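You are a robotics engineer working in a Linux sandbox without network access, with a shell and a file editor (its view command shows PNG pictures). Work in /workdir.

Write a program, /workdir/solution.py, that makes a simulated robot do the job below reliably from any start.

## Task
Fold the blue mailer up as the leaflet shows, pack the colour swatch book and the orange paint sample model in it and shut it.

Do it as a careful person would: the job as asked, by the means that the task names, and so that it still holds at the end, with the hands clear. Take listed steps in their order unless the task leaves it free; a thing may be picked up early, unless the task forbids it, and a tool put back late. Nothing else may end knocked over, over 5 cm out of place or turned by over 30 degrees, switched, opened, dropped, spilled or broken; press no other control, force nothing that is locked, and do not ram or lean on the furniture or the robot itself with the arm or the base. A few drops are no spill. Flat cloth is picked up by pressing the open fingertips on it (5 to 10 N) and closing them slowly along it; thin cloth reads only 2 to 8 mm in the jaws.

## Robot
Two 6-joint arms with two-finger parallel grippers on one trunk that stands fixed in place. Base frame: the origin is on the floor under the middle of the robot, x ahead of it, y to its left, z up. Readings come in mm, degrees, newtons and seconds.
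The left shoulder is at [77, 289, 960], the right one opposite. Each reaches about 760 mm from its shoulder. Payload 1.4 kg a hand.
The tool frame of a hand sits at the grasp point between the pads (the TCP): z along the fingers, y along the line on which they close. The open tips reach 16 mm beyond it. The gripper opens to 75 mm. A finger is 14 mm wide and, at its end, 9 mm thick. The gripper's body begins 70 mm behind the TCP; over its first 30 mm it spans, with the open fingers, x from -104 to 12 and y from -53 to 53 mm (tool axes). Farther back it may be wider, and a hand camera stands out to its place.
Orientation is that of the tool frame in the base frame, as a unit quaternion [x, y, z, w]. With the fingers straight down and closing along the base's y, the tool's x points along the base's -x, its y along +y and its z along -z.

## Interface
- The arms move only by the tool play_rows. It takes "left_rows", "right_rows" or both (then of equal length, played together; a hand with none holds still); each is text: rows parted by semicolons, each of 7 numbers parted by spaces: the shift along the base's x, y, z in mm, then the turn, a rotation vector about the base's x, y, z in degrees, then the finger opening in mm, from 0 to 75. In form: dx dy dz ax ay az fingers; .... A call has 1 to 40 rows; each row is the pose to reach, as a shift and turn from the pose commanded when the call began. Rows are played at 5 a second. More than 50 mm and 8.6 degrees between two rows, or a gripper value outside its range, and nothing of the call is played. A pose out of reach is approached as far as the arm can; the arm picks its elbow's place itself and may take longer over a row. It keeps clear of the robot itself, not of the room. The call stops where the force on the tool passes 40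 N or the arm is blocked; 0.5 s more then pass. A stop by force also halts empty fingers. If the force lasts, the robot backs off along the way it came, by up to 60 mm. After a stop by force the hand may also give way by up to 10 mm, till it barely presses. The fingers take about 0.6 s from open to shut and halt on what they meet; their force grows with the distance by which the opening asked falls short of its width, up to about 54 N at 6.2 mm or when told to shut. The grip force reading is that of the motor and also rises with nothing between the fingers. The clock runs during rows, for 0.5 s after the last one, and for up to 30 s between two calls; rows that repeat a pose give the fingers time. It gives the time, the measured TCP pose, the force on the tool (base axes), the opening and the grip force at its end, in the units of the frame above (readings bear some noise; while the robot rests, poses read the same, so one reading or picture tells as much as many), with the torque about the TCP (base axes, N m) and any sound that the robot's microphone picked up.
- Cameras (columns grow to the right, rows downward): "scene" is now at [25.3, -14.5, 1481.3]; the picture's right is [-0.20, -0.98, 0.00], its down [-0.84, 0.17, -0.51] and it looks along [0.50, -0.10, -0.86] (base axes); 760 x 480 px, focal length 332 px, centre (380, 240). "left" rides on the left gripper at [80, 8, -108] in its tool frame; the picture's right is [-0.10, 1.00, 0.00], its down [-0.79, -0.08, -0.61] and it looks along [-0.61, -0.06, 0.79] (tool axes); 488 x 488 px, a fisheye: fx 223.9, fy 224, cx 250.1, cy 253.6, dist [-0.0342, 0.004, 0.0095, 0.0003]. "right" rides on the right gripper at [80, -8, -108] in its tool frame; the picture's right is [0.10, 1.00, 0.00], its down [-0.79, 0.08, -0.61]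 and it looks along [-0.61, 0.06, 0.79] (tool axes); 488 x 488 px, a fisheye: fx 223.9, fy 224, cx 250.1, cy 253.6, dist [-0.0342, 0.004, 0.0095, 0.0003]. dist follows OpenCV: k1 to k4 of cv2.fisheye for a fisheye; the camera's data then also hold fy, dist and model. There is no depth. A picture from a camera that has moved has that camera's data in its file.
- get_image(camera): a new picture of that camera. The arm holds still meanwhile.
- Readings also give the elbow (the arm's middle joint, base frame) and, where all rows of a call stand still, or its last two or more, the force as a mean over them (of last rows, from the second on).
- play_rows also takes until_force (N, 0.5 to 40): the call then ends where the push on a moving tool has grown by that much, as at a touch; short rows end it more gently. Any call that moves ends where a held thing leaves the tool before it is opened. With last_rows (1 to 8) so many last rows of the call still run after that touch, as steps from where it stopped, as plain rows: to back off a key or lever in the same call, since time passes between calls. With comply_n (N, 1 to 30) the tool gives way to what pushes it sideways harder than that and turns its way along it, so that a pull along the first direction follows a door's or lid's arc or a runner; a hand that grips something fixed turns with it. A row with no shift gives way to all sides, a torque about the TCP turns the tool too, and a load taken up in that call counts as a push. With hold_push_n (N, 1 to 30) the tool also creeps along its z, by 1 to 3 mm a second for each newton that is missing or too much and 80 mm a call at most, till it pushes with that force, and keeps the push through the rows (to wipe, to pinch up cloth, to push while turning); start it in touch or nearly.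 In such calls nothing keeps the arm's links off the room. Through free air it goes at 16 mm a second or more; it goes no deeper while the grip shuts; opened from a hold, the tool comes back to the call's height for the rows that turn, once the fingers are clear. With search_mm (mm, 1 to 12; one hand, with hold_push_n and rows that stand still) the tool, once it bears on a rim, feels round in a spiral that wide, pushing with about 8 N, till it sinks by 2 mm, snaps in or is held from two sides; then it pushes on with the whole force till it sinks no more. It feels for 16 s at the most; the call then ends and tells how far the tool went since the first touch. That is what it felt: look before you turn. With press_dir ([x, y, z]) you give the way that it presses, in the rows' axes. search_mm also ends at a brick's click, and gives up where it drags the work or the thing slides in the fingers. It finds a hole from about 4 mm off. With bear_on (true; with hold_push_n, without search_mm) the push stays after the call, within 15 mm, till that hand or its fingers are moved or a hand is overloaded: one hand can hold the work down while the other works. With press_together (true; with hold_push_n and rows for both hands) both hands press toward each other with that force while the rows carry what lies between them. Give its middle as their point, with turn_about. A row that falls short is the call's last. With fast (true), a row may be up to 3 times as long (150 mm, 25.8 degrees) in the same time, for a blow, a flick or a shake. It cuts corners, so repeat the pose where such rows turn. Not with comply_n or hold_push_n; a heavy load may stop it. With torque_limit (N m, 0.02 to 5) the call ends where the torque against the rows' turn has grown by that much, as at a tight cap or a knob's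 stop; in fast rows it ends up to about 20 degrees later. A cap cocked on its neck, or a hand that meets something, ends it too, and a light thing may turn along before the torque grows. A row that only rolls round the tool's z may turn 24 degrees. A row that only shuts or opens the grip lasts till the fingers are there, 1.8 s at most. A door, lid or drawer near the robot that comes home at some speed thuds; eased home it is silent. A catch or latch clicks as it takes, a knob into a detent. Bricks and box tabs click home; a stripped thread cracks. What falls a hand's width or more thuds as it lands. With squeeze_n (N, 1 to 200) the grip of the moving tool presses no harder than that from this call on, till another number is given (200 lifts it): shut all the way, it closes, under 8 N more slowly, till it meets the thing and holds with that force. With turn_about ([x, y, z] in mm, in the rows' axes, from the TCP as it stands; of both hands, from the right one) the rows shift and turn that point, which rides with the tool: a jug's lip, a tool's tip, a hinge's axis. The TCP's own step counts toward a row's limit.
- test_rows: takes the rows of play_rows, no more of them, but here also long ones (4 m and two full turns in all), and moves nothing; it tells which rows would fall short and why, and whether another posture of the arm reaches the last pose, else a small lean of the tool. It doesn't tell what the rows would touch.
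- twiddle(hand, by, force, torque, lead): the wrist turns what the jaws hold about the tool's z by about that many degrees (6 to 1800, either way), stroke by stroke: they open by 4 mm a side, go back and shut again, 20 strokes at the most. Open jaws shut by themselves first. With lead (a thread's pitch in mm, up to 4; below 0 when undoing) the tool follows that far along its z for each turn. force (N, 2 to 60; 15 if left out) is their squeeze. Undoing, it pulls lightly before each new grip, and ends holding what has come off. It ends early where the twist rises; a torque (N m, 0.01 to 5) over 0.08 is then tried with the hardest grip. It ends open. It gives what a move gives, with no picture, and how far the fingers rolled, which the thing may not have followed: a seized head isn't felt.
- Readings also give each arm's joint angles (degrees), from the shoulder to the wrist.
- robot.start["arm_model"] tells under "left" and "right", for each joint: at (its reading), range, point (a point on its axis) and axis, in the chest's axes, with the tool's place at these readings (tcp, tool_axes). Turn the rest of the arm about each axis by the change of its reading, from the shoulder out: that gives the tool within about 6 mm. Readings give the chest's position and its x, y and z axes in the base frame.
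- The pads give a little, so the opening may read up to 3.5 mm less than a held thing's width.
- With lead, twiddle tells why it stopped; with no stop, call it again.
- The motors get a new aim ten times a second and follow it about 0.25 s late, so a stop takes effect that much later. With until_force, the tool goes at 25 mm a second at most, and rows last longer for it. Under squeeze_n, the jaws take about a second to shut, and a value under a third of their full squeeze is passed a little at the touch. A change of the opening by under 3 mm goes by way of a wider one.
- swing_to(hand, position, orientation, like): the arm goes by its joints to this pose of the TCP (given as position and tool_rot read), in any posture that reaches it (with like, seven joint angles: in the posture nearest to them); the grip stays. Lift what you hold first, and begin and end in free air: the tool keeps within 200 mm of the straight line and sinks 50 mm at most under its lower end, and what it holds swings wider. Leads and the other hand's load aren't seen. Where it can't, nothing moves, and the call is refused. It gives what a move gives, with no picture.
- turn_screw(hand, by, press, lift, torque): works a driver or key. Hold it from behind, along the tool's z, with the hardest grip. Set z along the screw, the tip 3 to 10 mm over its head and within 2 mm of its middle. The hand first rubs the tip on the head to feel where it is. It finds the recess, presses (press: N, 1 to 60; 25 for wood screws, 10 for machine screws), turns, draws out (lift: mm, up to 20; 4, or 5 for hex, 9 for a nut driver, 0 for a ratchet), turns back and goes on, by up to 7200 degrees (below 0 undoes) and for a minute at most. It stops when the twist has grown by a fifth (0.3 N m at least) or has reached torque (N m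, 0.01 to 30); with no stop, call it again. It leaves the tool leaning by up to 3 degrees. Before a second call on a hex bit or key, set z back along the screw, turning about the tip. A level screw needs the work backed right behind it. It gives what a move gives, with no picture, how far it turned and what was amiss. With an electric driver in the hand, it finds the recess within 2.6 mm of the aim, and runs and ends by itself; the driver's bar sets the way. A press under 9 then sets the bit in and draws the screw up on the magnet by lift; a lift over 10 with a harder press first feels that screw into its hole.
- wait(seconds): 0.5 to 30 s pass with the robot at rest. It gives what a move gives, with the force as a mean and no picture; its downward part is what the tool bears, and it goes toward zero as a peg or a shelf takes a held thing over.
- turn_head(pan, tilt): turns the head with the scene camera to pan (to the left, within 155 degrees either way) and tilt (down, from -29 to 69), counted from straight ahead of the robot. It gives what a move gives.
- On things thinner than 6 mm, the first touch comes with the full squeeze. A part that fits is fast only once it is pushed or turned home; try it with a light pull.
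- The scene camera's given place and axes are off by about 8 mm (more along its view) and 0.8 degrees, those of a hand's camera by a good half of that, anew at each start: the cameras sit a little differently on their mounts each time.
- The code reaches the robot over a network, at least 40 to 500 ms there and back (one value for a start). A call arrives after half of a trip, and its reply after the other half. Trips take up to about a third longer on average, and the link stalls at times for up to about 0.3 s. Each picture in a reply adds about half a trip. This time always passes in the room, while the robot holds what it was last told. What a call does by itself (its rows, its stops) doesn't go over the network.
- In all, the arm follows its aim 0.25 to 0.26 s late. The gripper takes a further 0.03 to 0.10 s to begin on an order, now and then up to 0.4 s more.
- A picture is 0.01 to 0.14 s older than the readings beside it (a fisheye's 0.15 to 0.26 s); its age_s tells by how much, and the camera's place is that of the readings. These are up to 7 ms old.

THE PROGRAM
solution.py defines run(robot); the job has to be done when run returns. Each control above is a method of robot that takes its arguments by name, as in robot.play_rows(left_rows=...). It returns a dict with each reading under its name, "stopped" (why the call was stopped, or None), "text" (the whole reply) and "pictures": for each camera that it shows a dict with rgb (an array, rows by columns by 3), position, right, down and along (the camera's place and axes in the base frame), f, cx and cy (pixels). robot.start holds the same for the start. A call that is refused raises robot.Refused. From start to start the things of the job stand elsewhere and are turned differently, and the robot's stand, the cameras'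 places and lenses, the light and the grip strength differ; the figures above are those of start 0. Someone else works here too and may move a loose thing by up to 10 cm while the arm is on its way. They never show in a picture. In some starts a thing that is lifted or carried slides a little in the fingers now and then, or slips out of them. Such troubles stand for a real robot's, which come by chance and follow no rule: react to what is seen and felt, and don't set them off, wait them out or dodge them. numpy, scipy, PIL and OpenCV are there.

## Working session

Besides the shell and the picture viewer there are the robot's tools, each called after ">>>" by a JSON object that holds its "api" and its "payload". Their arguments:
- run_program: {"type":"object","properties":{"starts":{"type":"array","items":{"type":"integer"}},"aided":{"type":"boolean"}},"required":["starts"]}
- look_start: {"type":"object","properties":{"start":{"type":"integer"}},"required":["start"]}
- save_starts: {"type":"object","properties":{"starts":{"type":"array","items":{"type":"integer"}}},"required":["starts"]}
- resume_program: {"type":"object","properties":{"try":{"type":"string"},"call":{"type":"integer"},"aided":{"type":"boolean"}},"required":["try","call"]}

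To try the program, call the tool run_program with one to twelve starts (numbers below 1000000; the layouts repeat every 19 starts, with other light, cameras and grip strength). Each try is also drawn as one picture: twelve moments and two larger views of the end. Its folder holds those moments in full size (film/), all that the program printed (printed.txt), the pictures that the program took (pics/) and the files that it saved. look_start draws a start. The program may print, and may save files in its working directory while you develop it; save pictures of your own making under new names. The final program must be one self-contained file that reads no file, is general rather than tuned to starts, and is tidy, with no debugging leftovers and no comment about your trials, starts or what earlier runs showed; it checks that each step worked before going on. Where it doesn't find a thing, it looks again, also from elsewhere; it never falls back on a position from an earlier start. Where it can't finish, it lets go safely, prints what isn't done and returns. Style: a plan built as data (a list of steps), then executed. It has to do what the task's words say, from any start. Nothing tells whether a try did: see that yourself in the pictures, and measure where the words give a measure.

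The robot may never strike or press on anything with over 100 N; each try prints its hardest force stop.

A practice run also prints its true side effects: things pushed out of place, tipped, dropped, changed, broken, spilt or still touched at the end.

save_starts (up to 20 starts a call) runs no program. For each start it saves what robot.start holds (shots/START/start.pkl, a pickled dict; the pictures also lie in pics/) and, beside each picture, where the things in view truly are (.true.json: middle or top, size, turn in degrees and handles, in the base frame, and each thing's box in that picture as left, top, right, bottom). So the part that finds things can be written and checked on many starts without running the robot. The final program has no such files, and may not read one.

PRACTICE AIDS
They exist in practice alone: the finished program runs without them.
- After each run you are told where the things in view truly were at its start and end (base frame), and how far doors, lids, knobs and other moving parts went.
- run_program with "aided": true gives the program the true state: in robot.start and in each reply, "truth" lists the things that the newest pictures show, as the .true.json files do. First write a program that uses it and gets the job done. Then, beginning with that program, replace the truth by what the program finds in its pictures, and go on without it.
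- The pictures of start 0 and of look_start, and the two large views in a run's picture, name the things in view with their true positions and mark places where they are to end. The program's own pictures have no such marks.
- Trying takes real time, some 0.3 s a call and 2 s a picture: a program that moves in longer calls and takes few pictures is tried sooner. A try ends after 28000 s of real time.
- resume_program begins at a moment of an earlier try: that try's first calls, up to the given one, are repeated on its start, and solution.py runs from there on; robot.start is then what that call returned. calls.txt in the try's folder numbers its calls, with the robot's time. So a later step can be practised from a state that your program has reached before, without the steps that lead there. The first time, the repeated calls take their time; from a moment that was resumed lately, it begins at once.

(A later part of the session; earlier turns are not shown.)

```bash
cd /workdir && cat act.py
```

```text
from eye import *

# ---------------------------------------------------------------- moving the robot

ROW_SHIFT, ROW_TURN = 44, 8.2


class Trouble(Exception):
    """A step went otherwise than it should."""


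class Aim(NamedTuple):
    """A commanded pose in the base frame."""
    tip: np.ndarray
    axes: np.ndarray
    gap: float

    @property
    def tcp(self):
        return self.tip - TIP * self.axes[:, 2]


def between(start, ends, shift, turn):
    """Rows that lead through the aims in steps of at most so many millimetres and degrees."""
    rows = []
    for end in ends:
        swing = rotvec(end.axes @ start.axes.T)
        count = int(max(np.linalg.norm(end.tip - start.tip) / shift, np.linalg.norm(swing) / turn)) + 1
        rows += [Aim(start.tip + share * (end.tip - start.tip), spin(share * swing) @ start.axes,
                     start.gap + share * (end.gap - start.gap)) for share in np.arange(1, count + 1) / count]
        start = end
    return rows


def within_reach(hand, aim):
    """The aim, leaned and shifted as little as it takes for the arm to reach it."""
    probes = np.r_[np.zeros((1, 6)), np.eye(6)]
    for _ in range(14):
        room = solve_joints(hand, aim.tip + probes[:, :3], spin(probes[:, 3:]) @ aim.axes)[1]
        if room[0] >= 1:
            return aim
        slope = room[1:] - room[0]
        change = np.clip(slope * (1.3 - room[0]) / (slope @ slope + 1e-6), -4, 4)
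        aim = Aim(aim.tip + change[:3], spin(change[3:]) @ aim.axes, aim.gap)
    raise Trouble(f'a pose is out of the {hand} arm\'s reach')


class Rig:
    """The robot, moved by poses in the mailer's frame."""

    def __init__(self, robot):
        self.robot, self.reading, self.belief = robot, robot.start, Belief()
        self.aims = {hand: self.read(hand) for hand in HANDS}
        self.lag = {hand: np.zeros(6) for hand in HANDS}
        self.holder = self.held_way = self.held_error = None  # the hand that the mailer goes with, and its pose on it
        self.mount_fits, self.heard = {hand: [] for hand in HANDS}, ''
        self.loads = {}  # points of a carried thing, in the axes of its hand
        self.adrift = set()  # the hands whose commanded pose is known only roughly
        for hand in HANDS:
            view, aim = View(hand, robot.start['pictures'][hand]), self.aims[hand]
            self.belief.nominal[hand] = self.belief.mount[hand] = np.linalg.inv(frame(aim.axes, aim.tip)) @ view.given

    def call(self, control, **arguments):
        try:
            reply = getattr(self.robot, control)(**arguments)
        except self.robot.Refused as refusal:
            raise Trouble(f'{control} was refused: {refusal}') from refusal
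        self.heard += str(reply.get('heard', ''))
        if 'left_position' in reply:
            self.reading = reply
        return reply

    def wait(self, seconds):
        self.call('wait', seconds=seconds)

    def read(self, hand):
        axes = Rotation.from_quat(self.reading[hand + '_tool_rot']).as_matrix()
        return Aim(self.reading[hand + '_position'] + TIP * axes[:, 2], axes, min(max(self.opening(hand), 0), 75))

    def opening(self, hand):
        return self.reading[hand + '_opening']

    def joints(self, hand, aim=None):
        return solve_joints(hand, *(aim or self.read(hand))[:2])[0]

    def true_frame(self, hand):
        tip, axes = hand_pose(hand, self.joints(hand) + self.belief.offsets(hand))
        return frame(axes, tip)

    def where(self, hand):
        """The pose that a hand has, in the mailer's frame."""
        local = np.linalg.inv(self.belief.pose) @ self.true_frame(hand)
        return Way(local[:3, 3], local[:3, :3], self.aims[hand].gap)

    def local(self, way):
        """A pose in the base frame, in the mailer's frame."""
        return way._replace(at=out_of(self.belief.pose, way.at), axes=self.belief.pose[:3, :3].T @ way.axes)

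    def view(self, camera):
        view = View(camera, self.call('get_image', camera=camera)['pictures'][camera])
        if camera in HANDS and len(self.mount_fits[camera]) < 4 and self.opening(camera) > 35:
            change, share = find_mount(view, self.belief.nominal[camera], self.opening(camera))
            if share > .85:
                self.mount_fits[camera].append(change)
                self.belief.mount[camera] = nudged(self.belief.nominal[camera], np.mean(self.mount_fits[camera], 0))
        return view

    def command(self, hand, way, pose=None):
        """The joint angles to command for a pose, given that the joints read wrong and give under a load."""
        pose = self.belief.pose if pose is None else pose
        q, room = solve_joints(hand, into(pose, way.tip), pose[:3, :3] @ way.axes)
        if room < -14:
            raise Trouble(f'a pose is out of the {hand} arm\'s reach')
        if way.press:
            q = q - way.press * jacobian(hand, q, Y * way.pad * way.gap / 2)[2] / JOINT_STIFFNESS
        return q - self.belief.offsets(hand)

    def aim(self, hand, way, pose=None):
        return Aim(*hand_pose(hand, self.command(hand, way, pose)), way.gap)

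    def play(self, hand, aims, shift=36, turn=ROW_TURN, **options):
        rows = [within_reach(hand, row) for row in between(self.aims[hand], aims, shift, turn)]
        while rows:
            start, rows = self.aims[hand], between(self.aims[hand], rows, ROW_SHIFT + .1, ROW_TURN + .1)
            text = ';'.join(' '.join(f'{v:.2f}' for v in (*(row.tcp - start.tcp), *rotvec(row.axes @ start.axes.T),
                                                          np.clip(row.gap, 0, 75))) for row in rows[:40])
            reply = self.call('play_rows', **{hand + '_rows': text}, **options)
            short = next((reply[key] for key in reply if 'out of reach' in key), None)
            cut = reply['stopped'] or short
            last = min(int(cut.split('row ')[1].split()[0]) if cut else 40, len(rows), 40) - 1
            if reply['stopped']:  # a stop resets the commanded poses of both hands
                other, pressing, rows = OTHER[hand], self.aims[OTHER[hand]], rows[last:]
                self.aims = {hand: self.read(hand)._replace(gap=rows[0].gap), other: self.read(other)._replace(gap=pressing.gap)}
                self.adrift.update(HANDS)
                if 'left the tool' not in cut:
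                    raise Trouble(cut)
                if other == self.holder:
                    self.play(other, [pressing])
            elif short:
                self.aims[hand] = self.read(hand)._replace(gap=rows[last].gap)
                self.adrift.add(hand)
                raise Trouble(f'the {hand} arm fell short in {short}')
            else:
                self.aims[hand], rows = rows[last], rows[last + 1:]

    def regain(self, hand):
        """Makes sure of the commanded pose, by commanding outright the one that the hand has."""
        if hand in self.adrift:
            self.aims[hand] = self.read(hand)._replace(gap=self.aims[hand].gap)
            self.call('swing_to', hand=hand, position=self.aims[hand].tcp.tolist(),
                      orientation=Rotation.from_matrix(self.aims[hand].axes).as_quat().tolist(),
                      like=list(self.reading[hand + '_joint angles']))
            self.adrift.discard(hand)

    def go(self, hand, *ways, steady=False, **pace):
        """Goes through poses. With steady, it keeps making up for what the joints gave way when last eased."""
        self.lag[hand] = self.lag[hand] * steady
        self.play(hand, [Aim(*hand_pose(hand, self.command(hand, way) + self.lag[hand]), way.gap) for way in ways], **pace)

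    def ease(self, hand, *ways, keep=.85):
        """Goes pose by pose, each time making up for what the soft joints gave way at the last one."""
        for way in ways:
            self.track()
            lag = keep * (self.joints(hand, self.aims[hand]) - self.joints(hand))
            self.lag[hand] = lag * min(1, 9 / max(abs(lag).max(), 1e-6))
            self.go(hand, way, steady=True, shift=14, turn=6)

    def held_place(self):
        """Where the mailer is, going by the holding hand alone."""
        held = self.true_frame(self.holder)
        turn = held[:3, :3] @ self.held_way.axes.T
        yaw = np.arctan2(turn[1, 0] - turn[0, 1], turn[0, 0] + turn[1, 1]) / RAD
        return vec(*(held[:3, 3] - spin(Z * yaw) @ self.held_way.tip)[:2], yaw)

    def track(self):
        """Lets the believed mailer go along with the hand that holds it."""
        if self.holder:
            place = self.held_place()
            self.belief.mean[Belief.PLACE] = place + spin(Z * place[2]) @ self.held_error

    def anchor(self):
        if self.holder:
            place = self.held_place()
            error = self.belief.place - place
            self.held_error = spin(-Z * place[2]) @ vec(*error[:2], wrap(error[2]))

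    def clearance(self, hand, path, gap, frames):
        """For each pose on a path of joint angles, the room between the hand and the card, the table and the other hand."""
        hull = np.r_[finger_points(max(gap, self.opening(hand)), 12), HAND_BODY, self.loads.get(hand, HAND_BODY[:0])]
        points = np.array([hull @ axes.T + tip for tip, axes in (hand_pose(hand, q + self.belief.offsets(hand)) for q in path)])
        others = into(self.true_frame(OTHER[hand]), vec((0, 0, 0), (-30, 0, -60), (-44, 0, -120), (-44, 0, -180), (70, 0, -130)))
        rooms = (card_distance(points.reshape(-1, 3), frames).reshape(len(path), -1), points[..., 2] - TABLE - 25,
                 np.linalg.norm(points[:, :, None] - others, axis=3).min(2) - 70)
        return np.min(rooms, (0, 2))

    def travel(self, hand, way, pose=None):
        """Goes through free air by the joints, rising on the way as far as it takes to clear the mailer."""
        self.regain(hand)
        start, end, frames = self.joints(hand, self.aims[hand]), self.command(hand, way, pose), self.belief.frames()
        gap, count, routes = max(way.gap, self.aims[hand].gap), int(abs(end - start).max() / 6) + 2, []
        ends, at_ends = vec(*[hand_pose(hand, q)[0] for q in (start, end)]), self.clearance(hand, [start, end], gap, frames)
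        for rise, inward in itertools.product((0, 50, 110, 180, 250), (0, 60, 140)):
            def raised(q, share):
                tip, axes = hand_pose(hand, q)
                return solve_joints(hand, tip + share * (rise * Z + inward * unit((arm_root(hand) - tip) * (1, 1, 0))), axes)

            shares = np.linspace(0, 1, int(np.hypot(rise, inward) / 35) + 2)[1:-1]
            path, room = zip(*[raised(start, share) for share in shares],
                             *[raised(start + share * (end - start), 1) for share in np.linspace(0, 1, count + 1)],
                             *[raised(end, share) for share in shares[::-1]])
            if min(room) > min(2, room[0] - 1 if rise + inward == 0 else 2) - 4:
                away = np.linalg.norm(vec(*[hand_pose(hand, q)[0] for q in path])[:, None] - ends, axis=2)
                wanted = np.minimum((at_ends - 4 + .15 * away).min(1), 22)
                routes.append(((self.clearance(hand, path, gap, frames) - wanted).min(), path))
                if routes[-1][0] > 0:
                    break
        if not routes:
            raise Trouble(f'the {hand} arm has no way there')
        score, path = max(routes, key=lambda route: route[0])
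        self.tight(score)
        path = [*path, end]
        gaps = np.linspace(self.aims[hand].gap, way.gap, len(path))
        self.play(hand, [Aim(*hand_pose(hand, q), g) for q, g in zip(path, gaps)], shift=ROW_SHIFT)

    def park(self, hand):
        tip = vec(270, 400 * SIGN[hand], 930)
        self.regain(hand)
        if np.linalg.norm(self.aims[hand].tip - tip) > 45:
            self.travel(hand, Way(tip, spin(Z * 25 * SIGN[hand]) @ DOWN, self.aims[hand].gap), np.eye(4))

    def touch_down(self, hand, way):
        """Sets both fingertips on the card, and learns from that how high they truly are."""
        way = way._replace(at=way.tip, pad=0)
        self.ease(hand, way.but(5 * Z))
        self.go(hand, way, *[way.but(press=8)] * 3, steady=True, shift=6)
        q, rows, misses = self.joints(hand) + self.belief.offsets(hand), np.zeros((2, len(self.belief.mean))), []
        tip, axes = hand_pose(hand, q)
        for row, pad in zip(rows, (1, -1)):
            offset = Y * pad * way.gap / 2
            row[Belief.JOINTS[hand]] = row[Belief.POSTURE[hand]] = jacobian(hand, q, offset)[2]
            row[Belief.HEIGHT] = -1
            misses.append(into(self.belief.pose, way.tip + way.axes @ offset)[2] - (tip + axes @ offset)[2])
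        self.belief.observe(rows, np.clip(misses, -5, 5), .6)
        return misses
```

```bash
cd /workdir && cat ways.py
```

```text
from act import *

# ---------------------------------------------------------------- hand poses of the folds
# Poses at one side of the mailer are worked out for its left side; Way.on mirrors them.

SCOOP = 47  # a finger at this angle slides in under a raised edge
HOLD, LID_HOLD = 13, 11  # the forces with which the holding hand keeps the mailer on the table
# Creases spring back to about 0.6 of the angle that they were held at, so they are bent well beyond square.
FRONT_FOLD, BACK_RAISE, BACK_FOLD, EAR_FOLD, WING_FOLD = 150, 104, 152, 146, 155
FLAP_RAISE, FLAP_FOLD, LID_TUCKED = 83, 120, 66
UPRIGHT = 94
OFF_LID = 6  # a hand in the mailer leans this far from the lid
LID_BACK = -12  # this takes the wing out of the way of the hand at the back ear
WALL_LOW = 70  # walls that lean out this far lift their ears clear of the rising side
GRIP = {'front': 25, 'lid': 87, 'flap': 28}  # how far from the crease the fingertips hold
WALL_GRIP, LID_GRIP, FLAP_GRIP = GRIP.values()


def straddle(hinge, inside, lean, gap, press=0):
    """One fingertip on the card inside a crease, the other one beyond the panel's edge."""
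    return hinge.way(-inside, CARD / 2 + hinge.corner, 90 + lean, gap, press, pad=1)


def handle_ways(hinge):
    return [straddle(hinge, 9, -2, 75), straddle(hinge, 9, -2, 75).but(55 * Z), straddle(hinge, 5, 38, 56),
            hinge.way(hinge.width + 12, 4, SCOOP, 40, pad=-1), hinge.way(hinge.width + 14, 30, SCOOP, 40, pad=-1),
            hinge.grip(SCOOP, hinge.width - 20)]


def hinges(name, hand, along, slants, angles=None):
    """Ways to hold a panel toward the hand's own side, leaning to that side, with the gripper's body off the table."""
    return [Hinge(name, -along * SIGN[hand], -slant * SIGN[hand], flip, angles)
            for slant in slants for flip in (1, -1) if slant * SIGN[hand] * flip > -25]


def lid_hinges(hand, back, flat=True):
    """Ways to pinch the lid over the flap's corner, clear of the wing."""
    return [Hinge('lid', -along * SIGN[hand], -slant * SIGN[hand], -SIGN[hand], {'back': back})
            for along, slant in ((36, 32), (36, 42), (54, 64), (54, 75))[:4 if flat else 2]]


def flap_hinges(hand):
    return [Hinge('flap', -25 * SIGN[hand], -slant * SIGN[hand], -SIGN[hand], {'back': 88}) for slant in (32, 45)]


def presser(hinge, press=0):
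    """Shut fingers that reach over the front wall and keep the base down."""
    return hinge.way(-38, CARD / 2 + hinge.corner, 70, 0, press).but(-.5 * hinge.origin[0] * X)


def under_flap(toward, angle):
    """A finger that raises the back wall, the lid and the flap as one, by the flap's edge."""
    point = (-48, np.interp(angle, [0, 90], [232, 214]))
    way = touching(panel_frames({'back': angle}), 'flap', point, leaning(toward, 50))
    return way.but(max(9 - way.at[2], 0) * Z)


def behind_ear(end, wall, angle):
    """A finger that folds an ear in, while the hand keeps clear of the lid's wing and of the other ear."""
    if end == 'front':
        height, axes = -78, leaning(np.interp(angle, [20, 70, 100, 144], [192, 220, 220, 208]), 52, 210)
    else:
        toward = np.interp(angle, [0, 45, 80, 115, 146], [200, 222, 238, 252, 257])
        height, axes = 82, leaning(toward, np.interp(angle, [0, 45, 80, 115, 146], [54, 53, 44, 35, 32]))
    name = f'left {end} ear'
    return touching(panel_frames({end: wall, name: angle}), name, (-122, height), axes)


def at_side(x, z, tilt, gap=0, forward=1, pad=0):
    return Way(vec(x, -12, z), spin(29 * forward * X) @ leaning(180, tilt), gap, 0, pad)


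def under_side(angle):
    """A finger that raises the side's three panels as one."""
    return at_side(-88.3 - 100 * cos(angle) - 4 * sin(angle), 100 * sin(angle) - 4 * cos(angle),
                   np.interp(angle, [30, 90], [48, 20]), forward=np.interp(angle, [30, 80], [0, 1]))


def rolling(angle):
    """One finger rolls the inner wall over, while the other one stays outside the outer wall."""
    x, z = -85 + 42 * sin(angle) - 2 * cos(angle), 61 + 42 * cos(angle) + 2 * sin(angle)
    outer = np.interp(angle, [115, 160], [-108, -91])
    return at_side(x, z, np.interp(angle, [0, 90], [20, 0]), 0 if angle < 40 else x - outer, pad=-1)


def ear_ways(end):
    return [behind_ear(end, 87, angle) for angle in (-15, 60, EAR_FOLD)] + [behind_ear(end, 87, -15).but(vec(-35, 0, 25))]


def side_ways(side):
    return [way.on(side) for way in (*ear_ways('front'), at_side(-235, 10, 48, forward=0), under_side(60), under_side(90))]


def roll_ways(side):
    ways = [under_side(25).but(-30 * X), under_side(60), under_side(90), *map(rolling, (45, 90, 178)), at_side(-85, 90, 0)]
    return [way.on(side) for way in ways]


def behind_wing(angles, angle):
    axes = leaning(np.interp(angle, [20, 155], [182, 240]), 52)
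    return touching(panel_frames({**angles, 'left wing': angle}), 'left wing', (-118, 172), axes)


def over_lid(option, tilt, at, gap, front, press=0):
    """Fingers that close from the front to the back; at is the tip of the front (1) or the rear one (-1)."""
    slant, flip = option
    turn = spin(tilt * X)
    return Way(at + turn @ Z * 6.7 * abs(sin(slant)), turn @ leaning(180, slant, 90 * flip), gap, press, -front * flip)


def astride(option, back, lid, flap, spare=0):
    """One fingertip on the flap and one on the lid: the gap between them sets the angle of the flap."""
    frames, tilt = panel_frames({'back': back, 'lid': lid, 'flap': flap}), np.clip(back + lid - 100, -8, 24)
    front, normal = into(frames['flap'], (0, 212 + VARIANT['r'], -CARD / 2)), frames['lid'][:3, 2]
    gap = (into(frames['lid'], (0, 212, -CARD / 2)) - front) @ normal / (spin(tilt * X) @ Y @ normal)
    return over_lid(option, tilt, front, min(gap + spare, 75), 1)


def shutting(option, lid, press=0, gap=75):
    """The rear fingertip on the lid, the front one clear of the front wall."""
    return over_lid(option, -4, into(panel_frames({'back': 90, 'lid': lid})['lid'], (0, 184, -CARD / 2)), gap, -1, press)


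def backstop(option, press=0):
    """Shut fingers that stand on the table before the front wall."""
    toward, turn = option
    return Way(vec(0, -54.5 - 6.9 * abs(cos(toward)), .6), leaning(toward, 48, toward + turn), 0, press)


def item_grip(option, at, yaw, gap=0, roll=0):
    """Fingers across a thing that lies along the azimuth yaw, leaning toward the camera's side."""
    slant, turn = option
    return Way(at + 6.7 * abs(sin(slant)) * Z, spin(roll * X) @ leaning(yaw + turn, slant, yaw + turn - 90), gap)


def reach_room(hand, places, ways):
    """For each place of the mailer, the least room that the poses leave to the arm's limits."""
    turns = Rotation.from_euler('z', places[:, 2:], degrees=True).as_matrix()[:, None]
    tips = (turns @ vec(*[way.tip for way in ways])[..., None])[..., 0]
    tips += np.c_[places[:, :2], np.full(len(places), TABLE)][:, None]
    return solve_joints(hand, tips, turns @ vec(*[way.axes for way in ways]))[1].min(1)


class Need(NamedTuple):
    """Poses that a hand has to reach, in one of several ways."""
    hand: str
    ways: object
    options: list = (None,)
    limit: object = None  # the room that anything else leaves, for an option and the places

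    def rooms(self, places):
        rooms = np.array([reach_room(self.hand, places, self.ways(option)) for option in self.options])
        return np.minimum(rooms, [self.limit(option, places) for option in self.options]) if self.limit else rooms

    def best(self, place):
        return self.options[self.rooms(place[None]).argmax()]


class Grip(NamedTuple):
    """A pinch by which a hand can carry the mailer."""
    hand: str
    hinge: Hinge
    angle: float
    radius: float

    @property
    def way(self):
        return self.hinge.grip(self.angle, self.radius)

    @property
    def entry(self):
        return self.way.but(back=self.hinge.depth(self.radius) + 26)


def plan_move(here, grips, held, hold, needs, crowding, renew):
    """The cheapest way to a place at which the needs are met, by carrying the mailer and changing grip.

    held is the number of the present grip and hold the need of the grip to end with; either may be None.
    With renew, the present grip will not do for that.
    Gives the way as pairs of a grip's number (or None) and a place, and the room left at its end.
    """
    spans = [here[k] + 15 * np.arange(min(-((here[k] - low) // 15), 0), max((high - here[k]) // 15, 0) + 1)
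             for k, (low, high) in enumerate(((290, 545), (-75, 380)))] + [here[2] + np.arange(0, 360, 10)]
    places = np.stack(np.meshgrid(*spans, indexing='ij'), -1)
    cells, places = np.arange(places[..., 0].size).reshape(places.shape[:3]), places.reshape(-1, 3)
    start, crowded, count = abs(places - here).sum(1).argmin(), crowding(places), len(places)
    usable = np.flatnonzero(crowded < crowded[start] + 45)
    links = [(cells[:-1], cells[1:], .3), (cells[:, :-1], cells[:, 1:], .3), (cells, np.roll(cells, 1, 2), .5)]

    def spread(rooms, chosen):
        full = np.full(count, -99.)
        full[chosen] = rooms
        return full

    work, chosen = np.full(count, 99.), usable
    for need in needs:
        work = np.minimum(work, spread(need.rooms(places[chosen]).max(0), chosen))
        chosen = np.flatnonzero(work >= min(work.max(), 10) - 30)
    rooms, edges = np.full((len(grips) + 1, count), -99.), []
    rooms[-1] = -99 if hold else work
    for number, grip in enumerate(grips):
        carrying = spread(reach_room(grip.hand, places[usable], [grip.way]), usable)
        carrying[start] = max(carrying[start], 1.1) if number == held else carrying[start]
        strain, able = .15 * np.maximum(10 - carrying, 0) + .04 * crowded, np.flatnonzero(carrying > 1)
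        for a, b, cost in links:
            a, b = (ends[(carrying[a] > 1) & (carrying[b] > 1)] for ends in (a, b))
            edges.append((a + number * count, b + number * count, cost + (strain[a] + strain[b]) / 2))
        entering = np.minimum(reach_room(grip.hand, places[able], [grip.entry]), carrying[able])
        doors = able[entering > -1]
        edges.append((doors + number * count, doors + len(grips) * count, 5 + np.maximum(8 - entering[entering > -1], 0)))
        if hold and hold.hand == grip.hand and (not renew if number == held else grip.hinge in hold.options):
            holding = reach_room(grip.hand, places[chosen], hold.ways(grip.hinge))
            rooms[number] = np.minimum(work, spread(holding, chosen))
    a, b, cost = map(np.concatenate, zip(*edges))
    effort, before = dijkstra(coo_matrix((cost, (a, b)), (rooms.size, rooms.size)), directed=False,
                              indices=start + count * (len(grips) if held is None else held), return_predecessors=True)
    route = [(effort + (np.maximum(15 - rooms, 0) + 3 * np.maximum(6 - rooms, 0) + .4 * crowded).ravel()).argmin()]
    while before[route[0]] >= 0:
        route.insert(0, before[route[0]])
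    return [(node // count if node // count < len(grips) else None, places[node % count]) for node in route], rooms.flat[route[-1]]


def front_need(hand):
    return Need(hand, lambda hinge: handle_ways(hinge) + [hinge.grip(90, 40)], hinges('front', hand, 55, (-30, -15, 0, 15, 30)))


def wall_need(hand, *angles, rise=0):
    """To hold the front wall at these angles, and to lift the mailer at the first one."""
    return Need(hand, lambda hinge: [hinge.grip(angle, WALL_GRIP) for angle in angles] +
                [hinge.grip(angles[0], WALL_GRIP).but(rise * Z)], hinges('front', hand, 55, (20, 32)))


def by_lid(hinge, back, lid, press=0):
    """The pinch on the lid, with the back wall and the lid at these angles."""
    return hinge.at({'back': back}).grip(lid, LID_GRIP, 0, press)


def lid_need(hand, *angles, flat=True, rise=0, least=0):
    """To hold the lid with the back wall and the lid at these pairs of angles, and to lift the mailer at the first."""
    return Need(hand, lambda hinge: [by_lid(hinge, *pair) for pair in angles] + [by_lid(hinge, *angles[0]).but(rise * Z)],
                [hinge for hinge in lid_hinges(hand, 88, flat) if abs(hinge.slant) > least])


def back_needs(hand):
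    def pusher(toward):
        ways = [under_flap(toward, angle) for angle in (0, 45, 90, BACK_RAISE)]
        return [way.on(OTHER[hand]) for way in (*ways, ways[0].but(-50 * X + 30 * Z))]

    return [wall_need(hand, 45, WALL_LOW, rise=100),
            Need(hand, lambda hinge: [presser(hinge), presser(hinge).but(70 * Z)], hinges('front', hand, 55, (0,))),
            Need(OTHER[hand], pusher, (160, 175, 190)),
            Need(OTHER[hand], lambda hinge: [Grip('', hinge, 0, LID_GRIP).entry], lid_hinges(OTHER[hand], 50))]


VARIANT = {}


def back_ear_needs(side):
    return [lid_need(OTHER[side], (76, 0), (87, LID_BACK)), Need(side, lambda _: [way.on(side) for way in ear_ways('back')])]


def side_needs(side, second):
    hold = lid_need(OTHER[side], (88, 0), rise=70) if second else wall_need(OTHER[side], WALL_LOW, 89, rise=65)
    return [hold, Need(side, lambda _: side_ways(side))]


def roll_needs(side):
    return [lid_need(OTHER[side], (76, 0), (UPRIGHT, 0), least=40), Need(side, lambda _: roll_ways(side))]


def wing_needs(side, angles):
    return [lid_need(OTHER[side], (88, 0), flat=False),
            Need(side, lambda _: [behind_wing(angles, angle).but(out * X).on(side)
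                                  for angle, out in ((-20, -45), (-20, 0), (60, 0), (WING_FOLD, 0))])]


def pack_need(hand, middle, yaw, rest):
    """To pick a thing up, clear of the mailer, and to set it down in it. Options are the grips for both."""
    def picks(option):
        return [item_grip(option[0], middle + (up - TABLE) * Z, yaw) for up in (-4, 70)]

    def limit(option, places):
        pick = picks(option)[0]
        hull = (HAND_BODY @ pick.axes.T + pick.tip)[:, :2] - places[:, None, :2]
        c, s = cos(places[:, 2:]), sin(places[:, 2:])
        beside = np.maximum(abs(c * hull[..., 0] + s * hull[..., 1]) - 130, abs(c * hull[..., 1] - s * hull[..., 0] - 5) - 60)
        return np.minimum((beside.min(1) - 15) / 2, reach_room(hand, np.zeros((1, 3)), picks(option))) - abs(option[0][0]) / 8

    options = [((slant, a), (slant, b)) for slant in (-8, 0, 15, 30) for a in (0, 180) for b in (0, 180)]
    options = [option for option in options if reach_room(hand, np.zeros((1, 3)), picks(option))[0] > 0] or options
    return Need(hand, lambda option: [item_grip(option[1], rest + shift, 0, 0, OFF_LID) for shift in (0, vec(0, -35, 85))], options, limit)


def flap_need(hand):
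    return Need(hand, lambda hinge: [hinge.grip(angle, FLAP_GRIP) for angle in (0, 45, FLAP_RAISE)] +
                [hinge.grip(55, FLAP_GRIP).but(back=55), hinge.at({'back': 88, 'lid': VARIANT['soft']}).grip(FLAP_RAISE - VARIANT['soft'], FLAP_GRIP)],
                flap_hinges(hand))


def tuck_need(hand):
    def ways(option):
        poses = [astride(option, 88, *pair) for pair in ((0, 45), (0, FLAP_FOLD), (30, FLAP_FOLD), (LID_TUCKED, FLAP_FOLD))]
        return [way.on(hand) for way in (*poses, poses[0].but(35 * Z), shutting(option, 70), shutting(option, 90))]

    return Need(hand, ways, [(slant * flip, flip) for slant in (-10, 0, 10, 20, 30) for flip in (1, -1)],
                lambda option, places: np.full(len(places), 25 - abs(option[0] - 10 * option[1]) / 3))


def backstop_need(hand):
    return Need(hand, lambda option: [backstop(option).but(shift).on(hand) for shift in (0, vec(0, -35, 45))],
                list(itertools.product((265, 245, 225), (0, 180))))
```

```bash
cd /workdir && sed -n 1,290p job.py
```

```text
from ways import *

# ---------------------------------------------------------------- the job

ITEMS = {'book': vec(115, 36, 16), 'model': vec(100, 42, 19)}


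class Job(Rig):
    def __init__(self, robot):
        super().__init__(robot)
        self.hinge = self.radius = self.angle = self.rise = None
        self.done = set()

    def look(self, camera):
        self.track()
        share = self.belief.fit(self.view(camera))
        self.anchor()
        return share

    def note(self, tag, hand=None):
        pass

    def expect(self, name, angle, spread):
        self.belief.assume(Belief.CREASE[name], angle, spread)

    def crease(self, name):
        return self.belief.angles[name]

    def back_off(self):
        """Lets go and takes both hands away."""
        holder, self.holder = self.holder, None
        hands = sorted(HANDS, key=lambda hand: hand == holder)
        for hand in hands:
            with suppress(Trouble):
                self.regain(hand)
            here, way_out = self.read(hand), self.hinge.depth(self.radius) + 24 if hand == holder else 70
            if here.tip[2] < TABLE + 170 or hand == holder:
                here = here._replace(gap=30 if hand == holder else min(75, here.gap + 14 * (here.gap > 1)))
                with suppress(Trouble):
                    self.play(hand, [here] * 3, squeeze_n=200)
                with suppress(Trouble):
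                    self.play(hand, [here._replace(tip=here.tip + 10 * Z - way_out * here.axes[:, 2])])
        for hand in hands * 2:
            with suppress(Trouble):
                self.park(hand)
        self.belief.doubt(Belief.PLACE, vec(10, 10, 5))

    # ------------------------------------------------------------ choosing where to work

    def grips(self):
        """The pinches by which the mailer can be carried as it is now."""
        front, back, lid = (self.crease(name) for name in ('front', 'back', 'lid'))
        grips = [Grip(self.holder, self.hinge, self.angle, self.radius)] if self.holder else []
        for hand in HANDS:
            if min(self.crease(side + ' wing') for side in HANDS) > 50:
                grips += [Grip(hand, hinge, self.crease('flap'), FLAP_GRIP) for hinge in flap_hinges(hand)]
                continue
            if min(self.crease(side + ' outer') for side in HANDS) < 80:
                grips += [Grip(hand, hinge, max(front, SCOOP), WALL_GRIP) for hinge in wall_need(hand, 0).options]
            if back > 38:
                grips += [Grip(hand, hinge, lid, LID_GRIP) for hinge in lid_hinges(hand, back, self.crease(hand + ' wing') < 20)]
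        return grips

    def room(self, needs):
        return min((need.rooms(self.belief.place[None]).max() for need in needs), default=99)

    def prospect(self, need):
        """How well a need can be met here or at a place nearby."""
        moves = lattice([(-90, 90), (-180, 180), (-60, 60)], 30)
        places = self.belief.place + moves
        return (np.minimum(need.rooms(places).max(0), 14) - abs(moves) @ vec(.02, .02, .05) - .4 * self.crowding(places)).max()

    def settle(self, hold, *needs, any_grip=False):
        """Brings the mailer to where these needs are met, and has it held as asked or not at all."""
        for _ in range(5):
            self.track()
            grips, held = self.grips(), 0 if self.holder else None
            fit = bool(hold) and self.holder == hold.hand and (
                any_grip or self.hinge in hold.options and self.radius < GRIP[self.hinge.name] + 1)
            if fit and self.room([hold._replace(options=[self.hinge]), *needs]) > 10:
                return
            route, room = plan_move(self.belief.place, grips, held, hold, needs, self.crowding, not fit)
            self.note('station %s %.0f %s' % (route[-1][1], room, [k for k, _ in itertools.groupby(n for n, _ in route)]))
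            if room < -4:
                raise Trouble('there is no place at which the hands reach the work')
            carried = [place for _, place in itertools.takewhile(lambda stop: stop[0] == held, route)]
            if len(carried) > 1:
                self.park(OTHER[self.holder])
                self.carry(carried)
            route = route[len(carried):]
            if route and self.holder:
                self.let_go()
                route = route[1:]
            if not route:
                return
            grip = grips[route[0][0]]
            self.park(OTHER[grip.hand])
            self.pinch(grip.hand, grip.hinge, grip.radius, SCOOP if grip.hinge.name == 'front' else -90)
        raise Trouble('the mailer does not come to its place')

    # ------------------------------------------------------------ holding the mailer by a panel

    def lift_edge(self, hand, hinge, touch, first):
        """Breaks the crease of a flat panel, so that its edge stays a little off the table."""
        def pose(lean, gap, press=0):
            return straddle(hinge, 8, lean, gap, press)

        start = pose(-2, 75)
        self.travel(hand, start.but(55 * Z))
        self.look(hand)
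        self.go(hand, start.but(22 * Z))
        self.ease(hand, start.but(12 * Z))
        for _ in range(3 * touch):
            misses = self.touch_down(hand, start)
            self.note('touch %s' % np.round(misses, 1), hand)
            self.go(hand, start.but(9 * Z), steady=True)
            if np.abs(misses).max() < 4:
                break
        self.ease(hand, start.but(6 * Z), start.but(3 * Z))
        self.go(hand, start.but(press=2), *[pose(first, 75, 20)] * 2, steady=True, shift=10)

        def squeezing(lean, width):
            way = pose(lean, width, 20)
            return way._replace(at=way.tip, pad=0, gap=0)

        self.go(hand, *[squeezing(first, hinge.width + 8)] * 3, steady=True, squeeze_n=12)
        width = self.opening(hand)
        self.note('squeezed %.1f' % self.reading[hand + '_finger_force'], hand)
        if width > hinge.width + (1 if touch else -5):
            ways = [squeezing(lean, width) for lean in steps(first + 1.5, 40, 5)]
            ways = ways[:5] + [way for way in ways[5:] if reach_room(hand, self.belief.place[None], [way])[0] > 2]
            with suppress(Trouble):
                self.go(hand, *ways, *ways[-1:] * 6, steady=True)
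            self.note('lift %.1f' % self.reading[hand + '_finger_force'], hand)
            lean = np.arcsin(self.where(hand).axes[:, 2] @ hinge.out) / RAD
            with suppress(Trouble):
                self.go(hand, pose(lean, 75, 8), pose(.6 * lean, 75, 4), pose(.3 * lean, 75), turn=5, squeeze_n=200)
            self.go(hand, pose(0, 75).but(45 * Z))
            self.expect(hinge.name, 20, 8)
        else:
            self.go(hand, squeezing(0, width).but(press=0), squeezing(0, width).but(20 * Z, press=0), start.but(45 * Z), squeeze_n=200)
        self.belief.doubt(Belief.PLACE, vec(6, 6, 3))

    def scoop(self, hand, hinge):
        """Pinches a panel whose edge is a little off the table."""
        self.travel(hand, hinge.way(hinge.width + 14, 30, SCOOP, 40, pad=-1))
        self.look(hand)
        rest = min(self.crease(hinge.name), SCOOP)
        over = np.clip((hinge.width * sin(rest) - 6 - hinge.corner) / sin(SCOOP) + hinge.corner, 6, 24)

        def lower_finger(angle, gap=None):
            gap = over * np.tan((SCOOP - angle) * RAD) + CARD if gap is None else gap
            return hinge.way(hinge.width * cos(angle) - over * cos(SCOOP), hinge.width * sin(angle) - over * sin(SCOOP) - 1,
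                             SCOOP, gap, pad=-1)

        start = lower_finger(rest, 40)
        self.go(hand, start.but(26 * hinge.out + 12 * Z))
        self.ease(hand, start.but(24 * hinge.out + 4 * Z), start.but(14 * hinge.out + Z), start)
        self.note('scoop %.0f' % over, hand)
        self.go(hand, lower_finger(rest, lower_finger(rest).gap + 8), *map(lower_finger, np.linspace(rest, SCOOP, 5)),
                *[lower_finger(SCOOP, 0)] * 3, steady=True, shift=15)
        self.grasped(hand, hinge, SCOOP, hinge.width - over)

    def pinch(self, hand, hinge, radius, least=-90):
        """Pinches a panel that stands up."""
        depth = hinge.depth(radius)
        self.travel(hand, hinge.at(self.belief.angles).grip(max(self.crease(hinge.name), least), radius, 44).but(back=depth + 26))
        self.look(hand)
        hinge, angle = hinge.at(self.belief.angles), max(self.crease(hinge.name), least)
        self.go(hand, hinge.grip(angle, radius, 40).but(back=depth + 10), hinge.grip(angle, radius, 30),
                *[hinge.grip(angle, radius)] * 3)
        self.grasped(hand, hinge, angle, radius)

    def take(self, hand, hinge):
        """Pinches a panel next to the table, flat or raised."""
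        for attempt in range(4):
            if self.crease(hinge.name) > 42:
                return self.pinch(hand, hinge, hinge.width - 36, SCOOP)
            if self.crease(hinge.name) > (23, 23, 17, 11)[attempt]:
                return self.scoop(hand, hinge)
            flat = self.crease(hinge.name) < 4
            self.lift_edge(hand, hinge, flat, VARIANT['lean'][attempt] if flat else -4.5)
            self.look(hand)
        raise Trouble(f'the {hinge.name} panel stays flat')

    def grasped(self, hand, hinge, angle, radius):
        self.note('pinch', hand)
        if self.opening(hand) < .8:
            raise Trouble(f'the {hand} hand missed the {hinge.name} panel')
        self.holder, self.hinge, self.radius, self.angle, self.rise = hand, hinge, radius, angle, 0
        self.held_way = hinge.grip(angle, radius)
        self.anchor()
        self.held_error *= (*hinge.line[:2], 0)  # the pinch draws the card into line with the fingers

    def bend(self, angle, press=0, rise=0, under=None):
        """Turns the held panel about its crease, and the panel that bears it to the angle under."""
        def hinge(bearing):
            return self.hinge.at({**self.hinge.angles, parent: bearing})

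        parent = PANELS[self.hinge.name].parent
        start = vec(self.hinge.angles.get(parent, 0), self.angle, self.rise)
        end = vec(start[0] if under is None else under, angle, rise)
        way = hinge(end[0]).grip(angle, self.radius)
        self.go(self.holder, *[hinge(b).grip(a, self.radius, 0, min(press, 4)).but(up * Z) for b, a, up in steps(start, end, 6, 6, 20)],
                *[way.but(rise * Z, press=press)] * 2)
        self.hinge, self.angle, self.rise, self.held_way = hinge(end[0]), angle, rise, way
        self.expect(self.hinge.name, angle, 4)
        if under is not None:
            self.expect(parent, under, 4)

    def swing_lid(self, back, lid=0, press=0, rise=0):
        self.bend(lid, press, rise, back)

    def carry(self, places):
        places = vec(*places[:1] * 2, *places, *places[-1:] * 2)
        places[:, 2] = np.unwrap(places[:, 2], period=360)
        places = (places[:-2] + places[1:-1] + places[2:]) / 3 - places[0] + self.held_place()
        poses = [place_frame(place, self.belief.mean[Belief.HEIGHT]) for place in places]
        self.play(self.holder, [self.aim(self.holder, self.held_way.but(4 * Z), pose) for pose in poses] +
                  [self.aim(self.holder, self.held_way, poses[-1])] * 2)
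        self.track()
        self.belief.doubt(Belief.PLACE, vec(4, 4, 2))

    def let_go(self, angle=None):
        hand, hinge, radius, angle = self.holder, self.hinge, self.radius, angle or self.angle
        self.bend(angle)
        self.track()
        self.go(hand, *[hinge.grip(angle, radius, gap) for gap in (8, 22, 30, 30)])
        self.holder = None
        self.go(hand, hinge.grip(angle, radius, 30).but(back=hinge.depth(radius) + 24))
        self.expect(hinge.name, angle, 8)
        self.belief.doubt(Belief.PLACE, vec(3, 3, 1.5))
        return hand

    # ------------------------------------------------------------ the folds

    def fold_front(self):
        hand = max(HANDS, key=lambda h: front_need(h).rooms(self.belief.place[None]).max())
        self.take(hand, front_need(hand).best(self.belief.place))
        self.bend(80)
        self.settle(wall_need(hand, 70, 110, FRONT_FOLD + 3), any_grip=True)
        self.bend(FRONT_FOLD, 5)
        self.wait(8)
        self.note('over', hand)
        self.bend(80)

    def fold_back(self, hand=LEFT):
        """Raises the back wall with one hand, while the other one keeps the base down."""
        def pose(angle):
            return under_flap(toward, angle).on(side)

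        side, needs = OTHER[hand], back_needs(hand)
        self.settle(*needs)
        hinge, toward = (need.best(self.belief.place) for need in needs[1:3])
        outward = -SIGN[side] * X
        self.travel(side, pose(0).but(65 * outward + 35 * Z))
        self.look(side)
        self.bend(45, rise=100)
        self.go(side, pose(0).but(50 * outward + 12 * Z), pose(0).but(8 * Z))
        self.ease(side, pose(0))
        self.let_go(WALL_LOW)
        self.travel(hand, presser(hinge).but(65 * Z))
        self.go(hand, presser(hinge).but(20 * Z))
        self.go(hand, presser(hinge, 4), presser(hinge, HOLD), presser(hinge, HOLD), shift=12)
        self.note('press', hand)
        with suppress(Trouble):
            for angle in steps(10, BACK_RAISE, 12):
                self.ease(side, pose(angle))
        self.wait(5)
        self.note('back held', side)
        self.go(side, *map(pose, steps(angle - 8, 35, 10)), pose(35).but(70 * outward))
        self.go(hand, presser(hinge, 3), presser(hinge).but(65 * Z))
        self.expect('back', 50, 8)
        self.belief.doubt(Belief.PLACE, vec(5, 5, 3))
        self.look(side)

    def set_back(self, hand=RIGHT):
        """Bends the back wall far over, so that it stays up."""
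        self.settle(lid_need(hand, (60, 0), (80, 0)))
        self.swing_lid(80)
        self.settle(lid_need(hand, (80, 0), (115, 0), (BACK_FOLD, -5)))
        self.swing_lid(BACK_FOLD, -5, 4)
        self.wait(9)
        self.note('back over', hand)
        self.swing_lid(80)

    def hold_side(self, side):
        self.settle(*side_needs(side, self.crease(OTHER[side] + ' outer') > 80))

    def lean_out(self, side, angle, press=0, rise=0):
```

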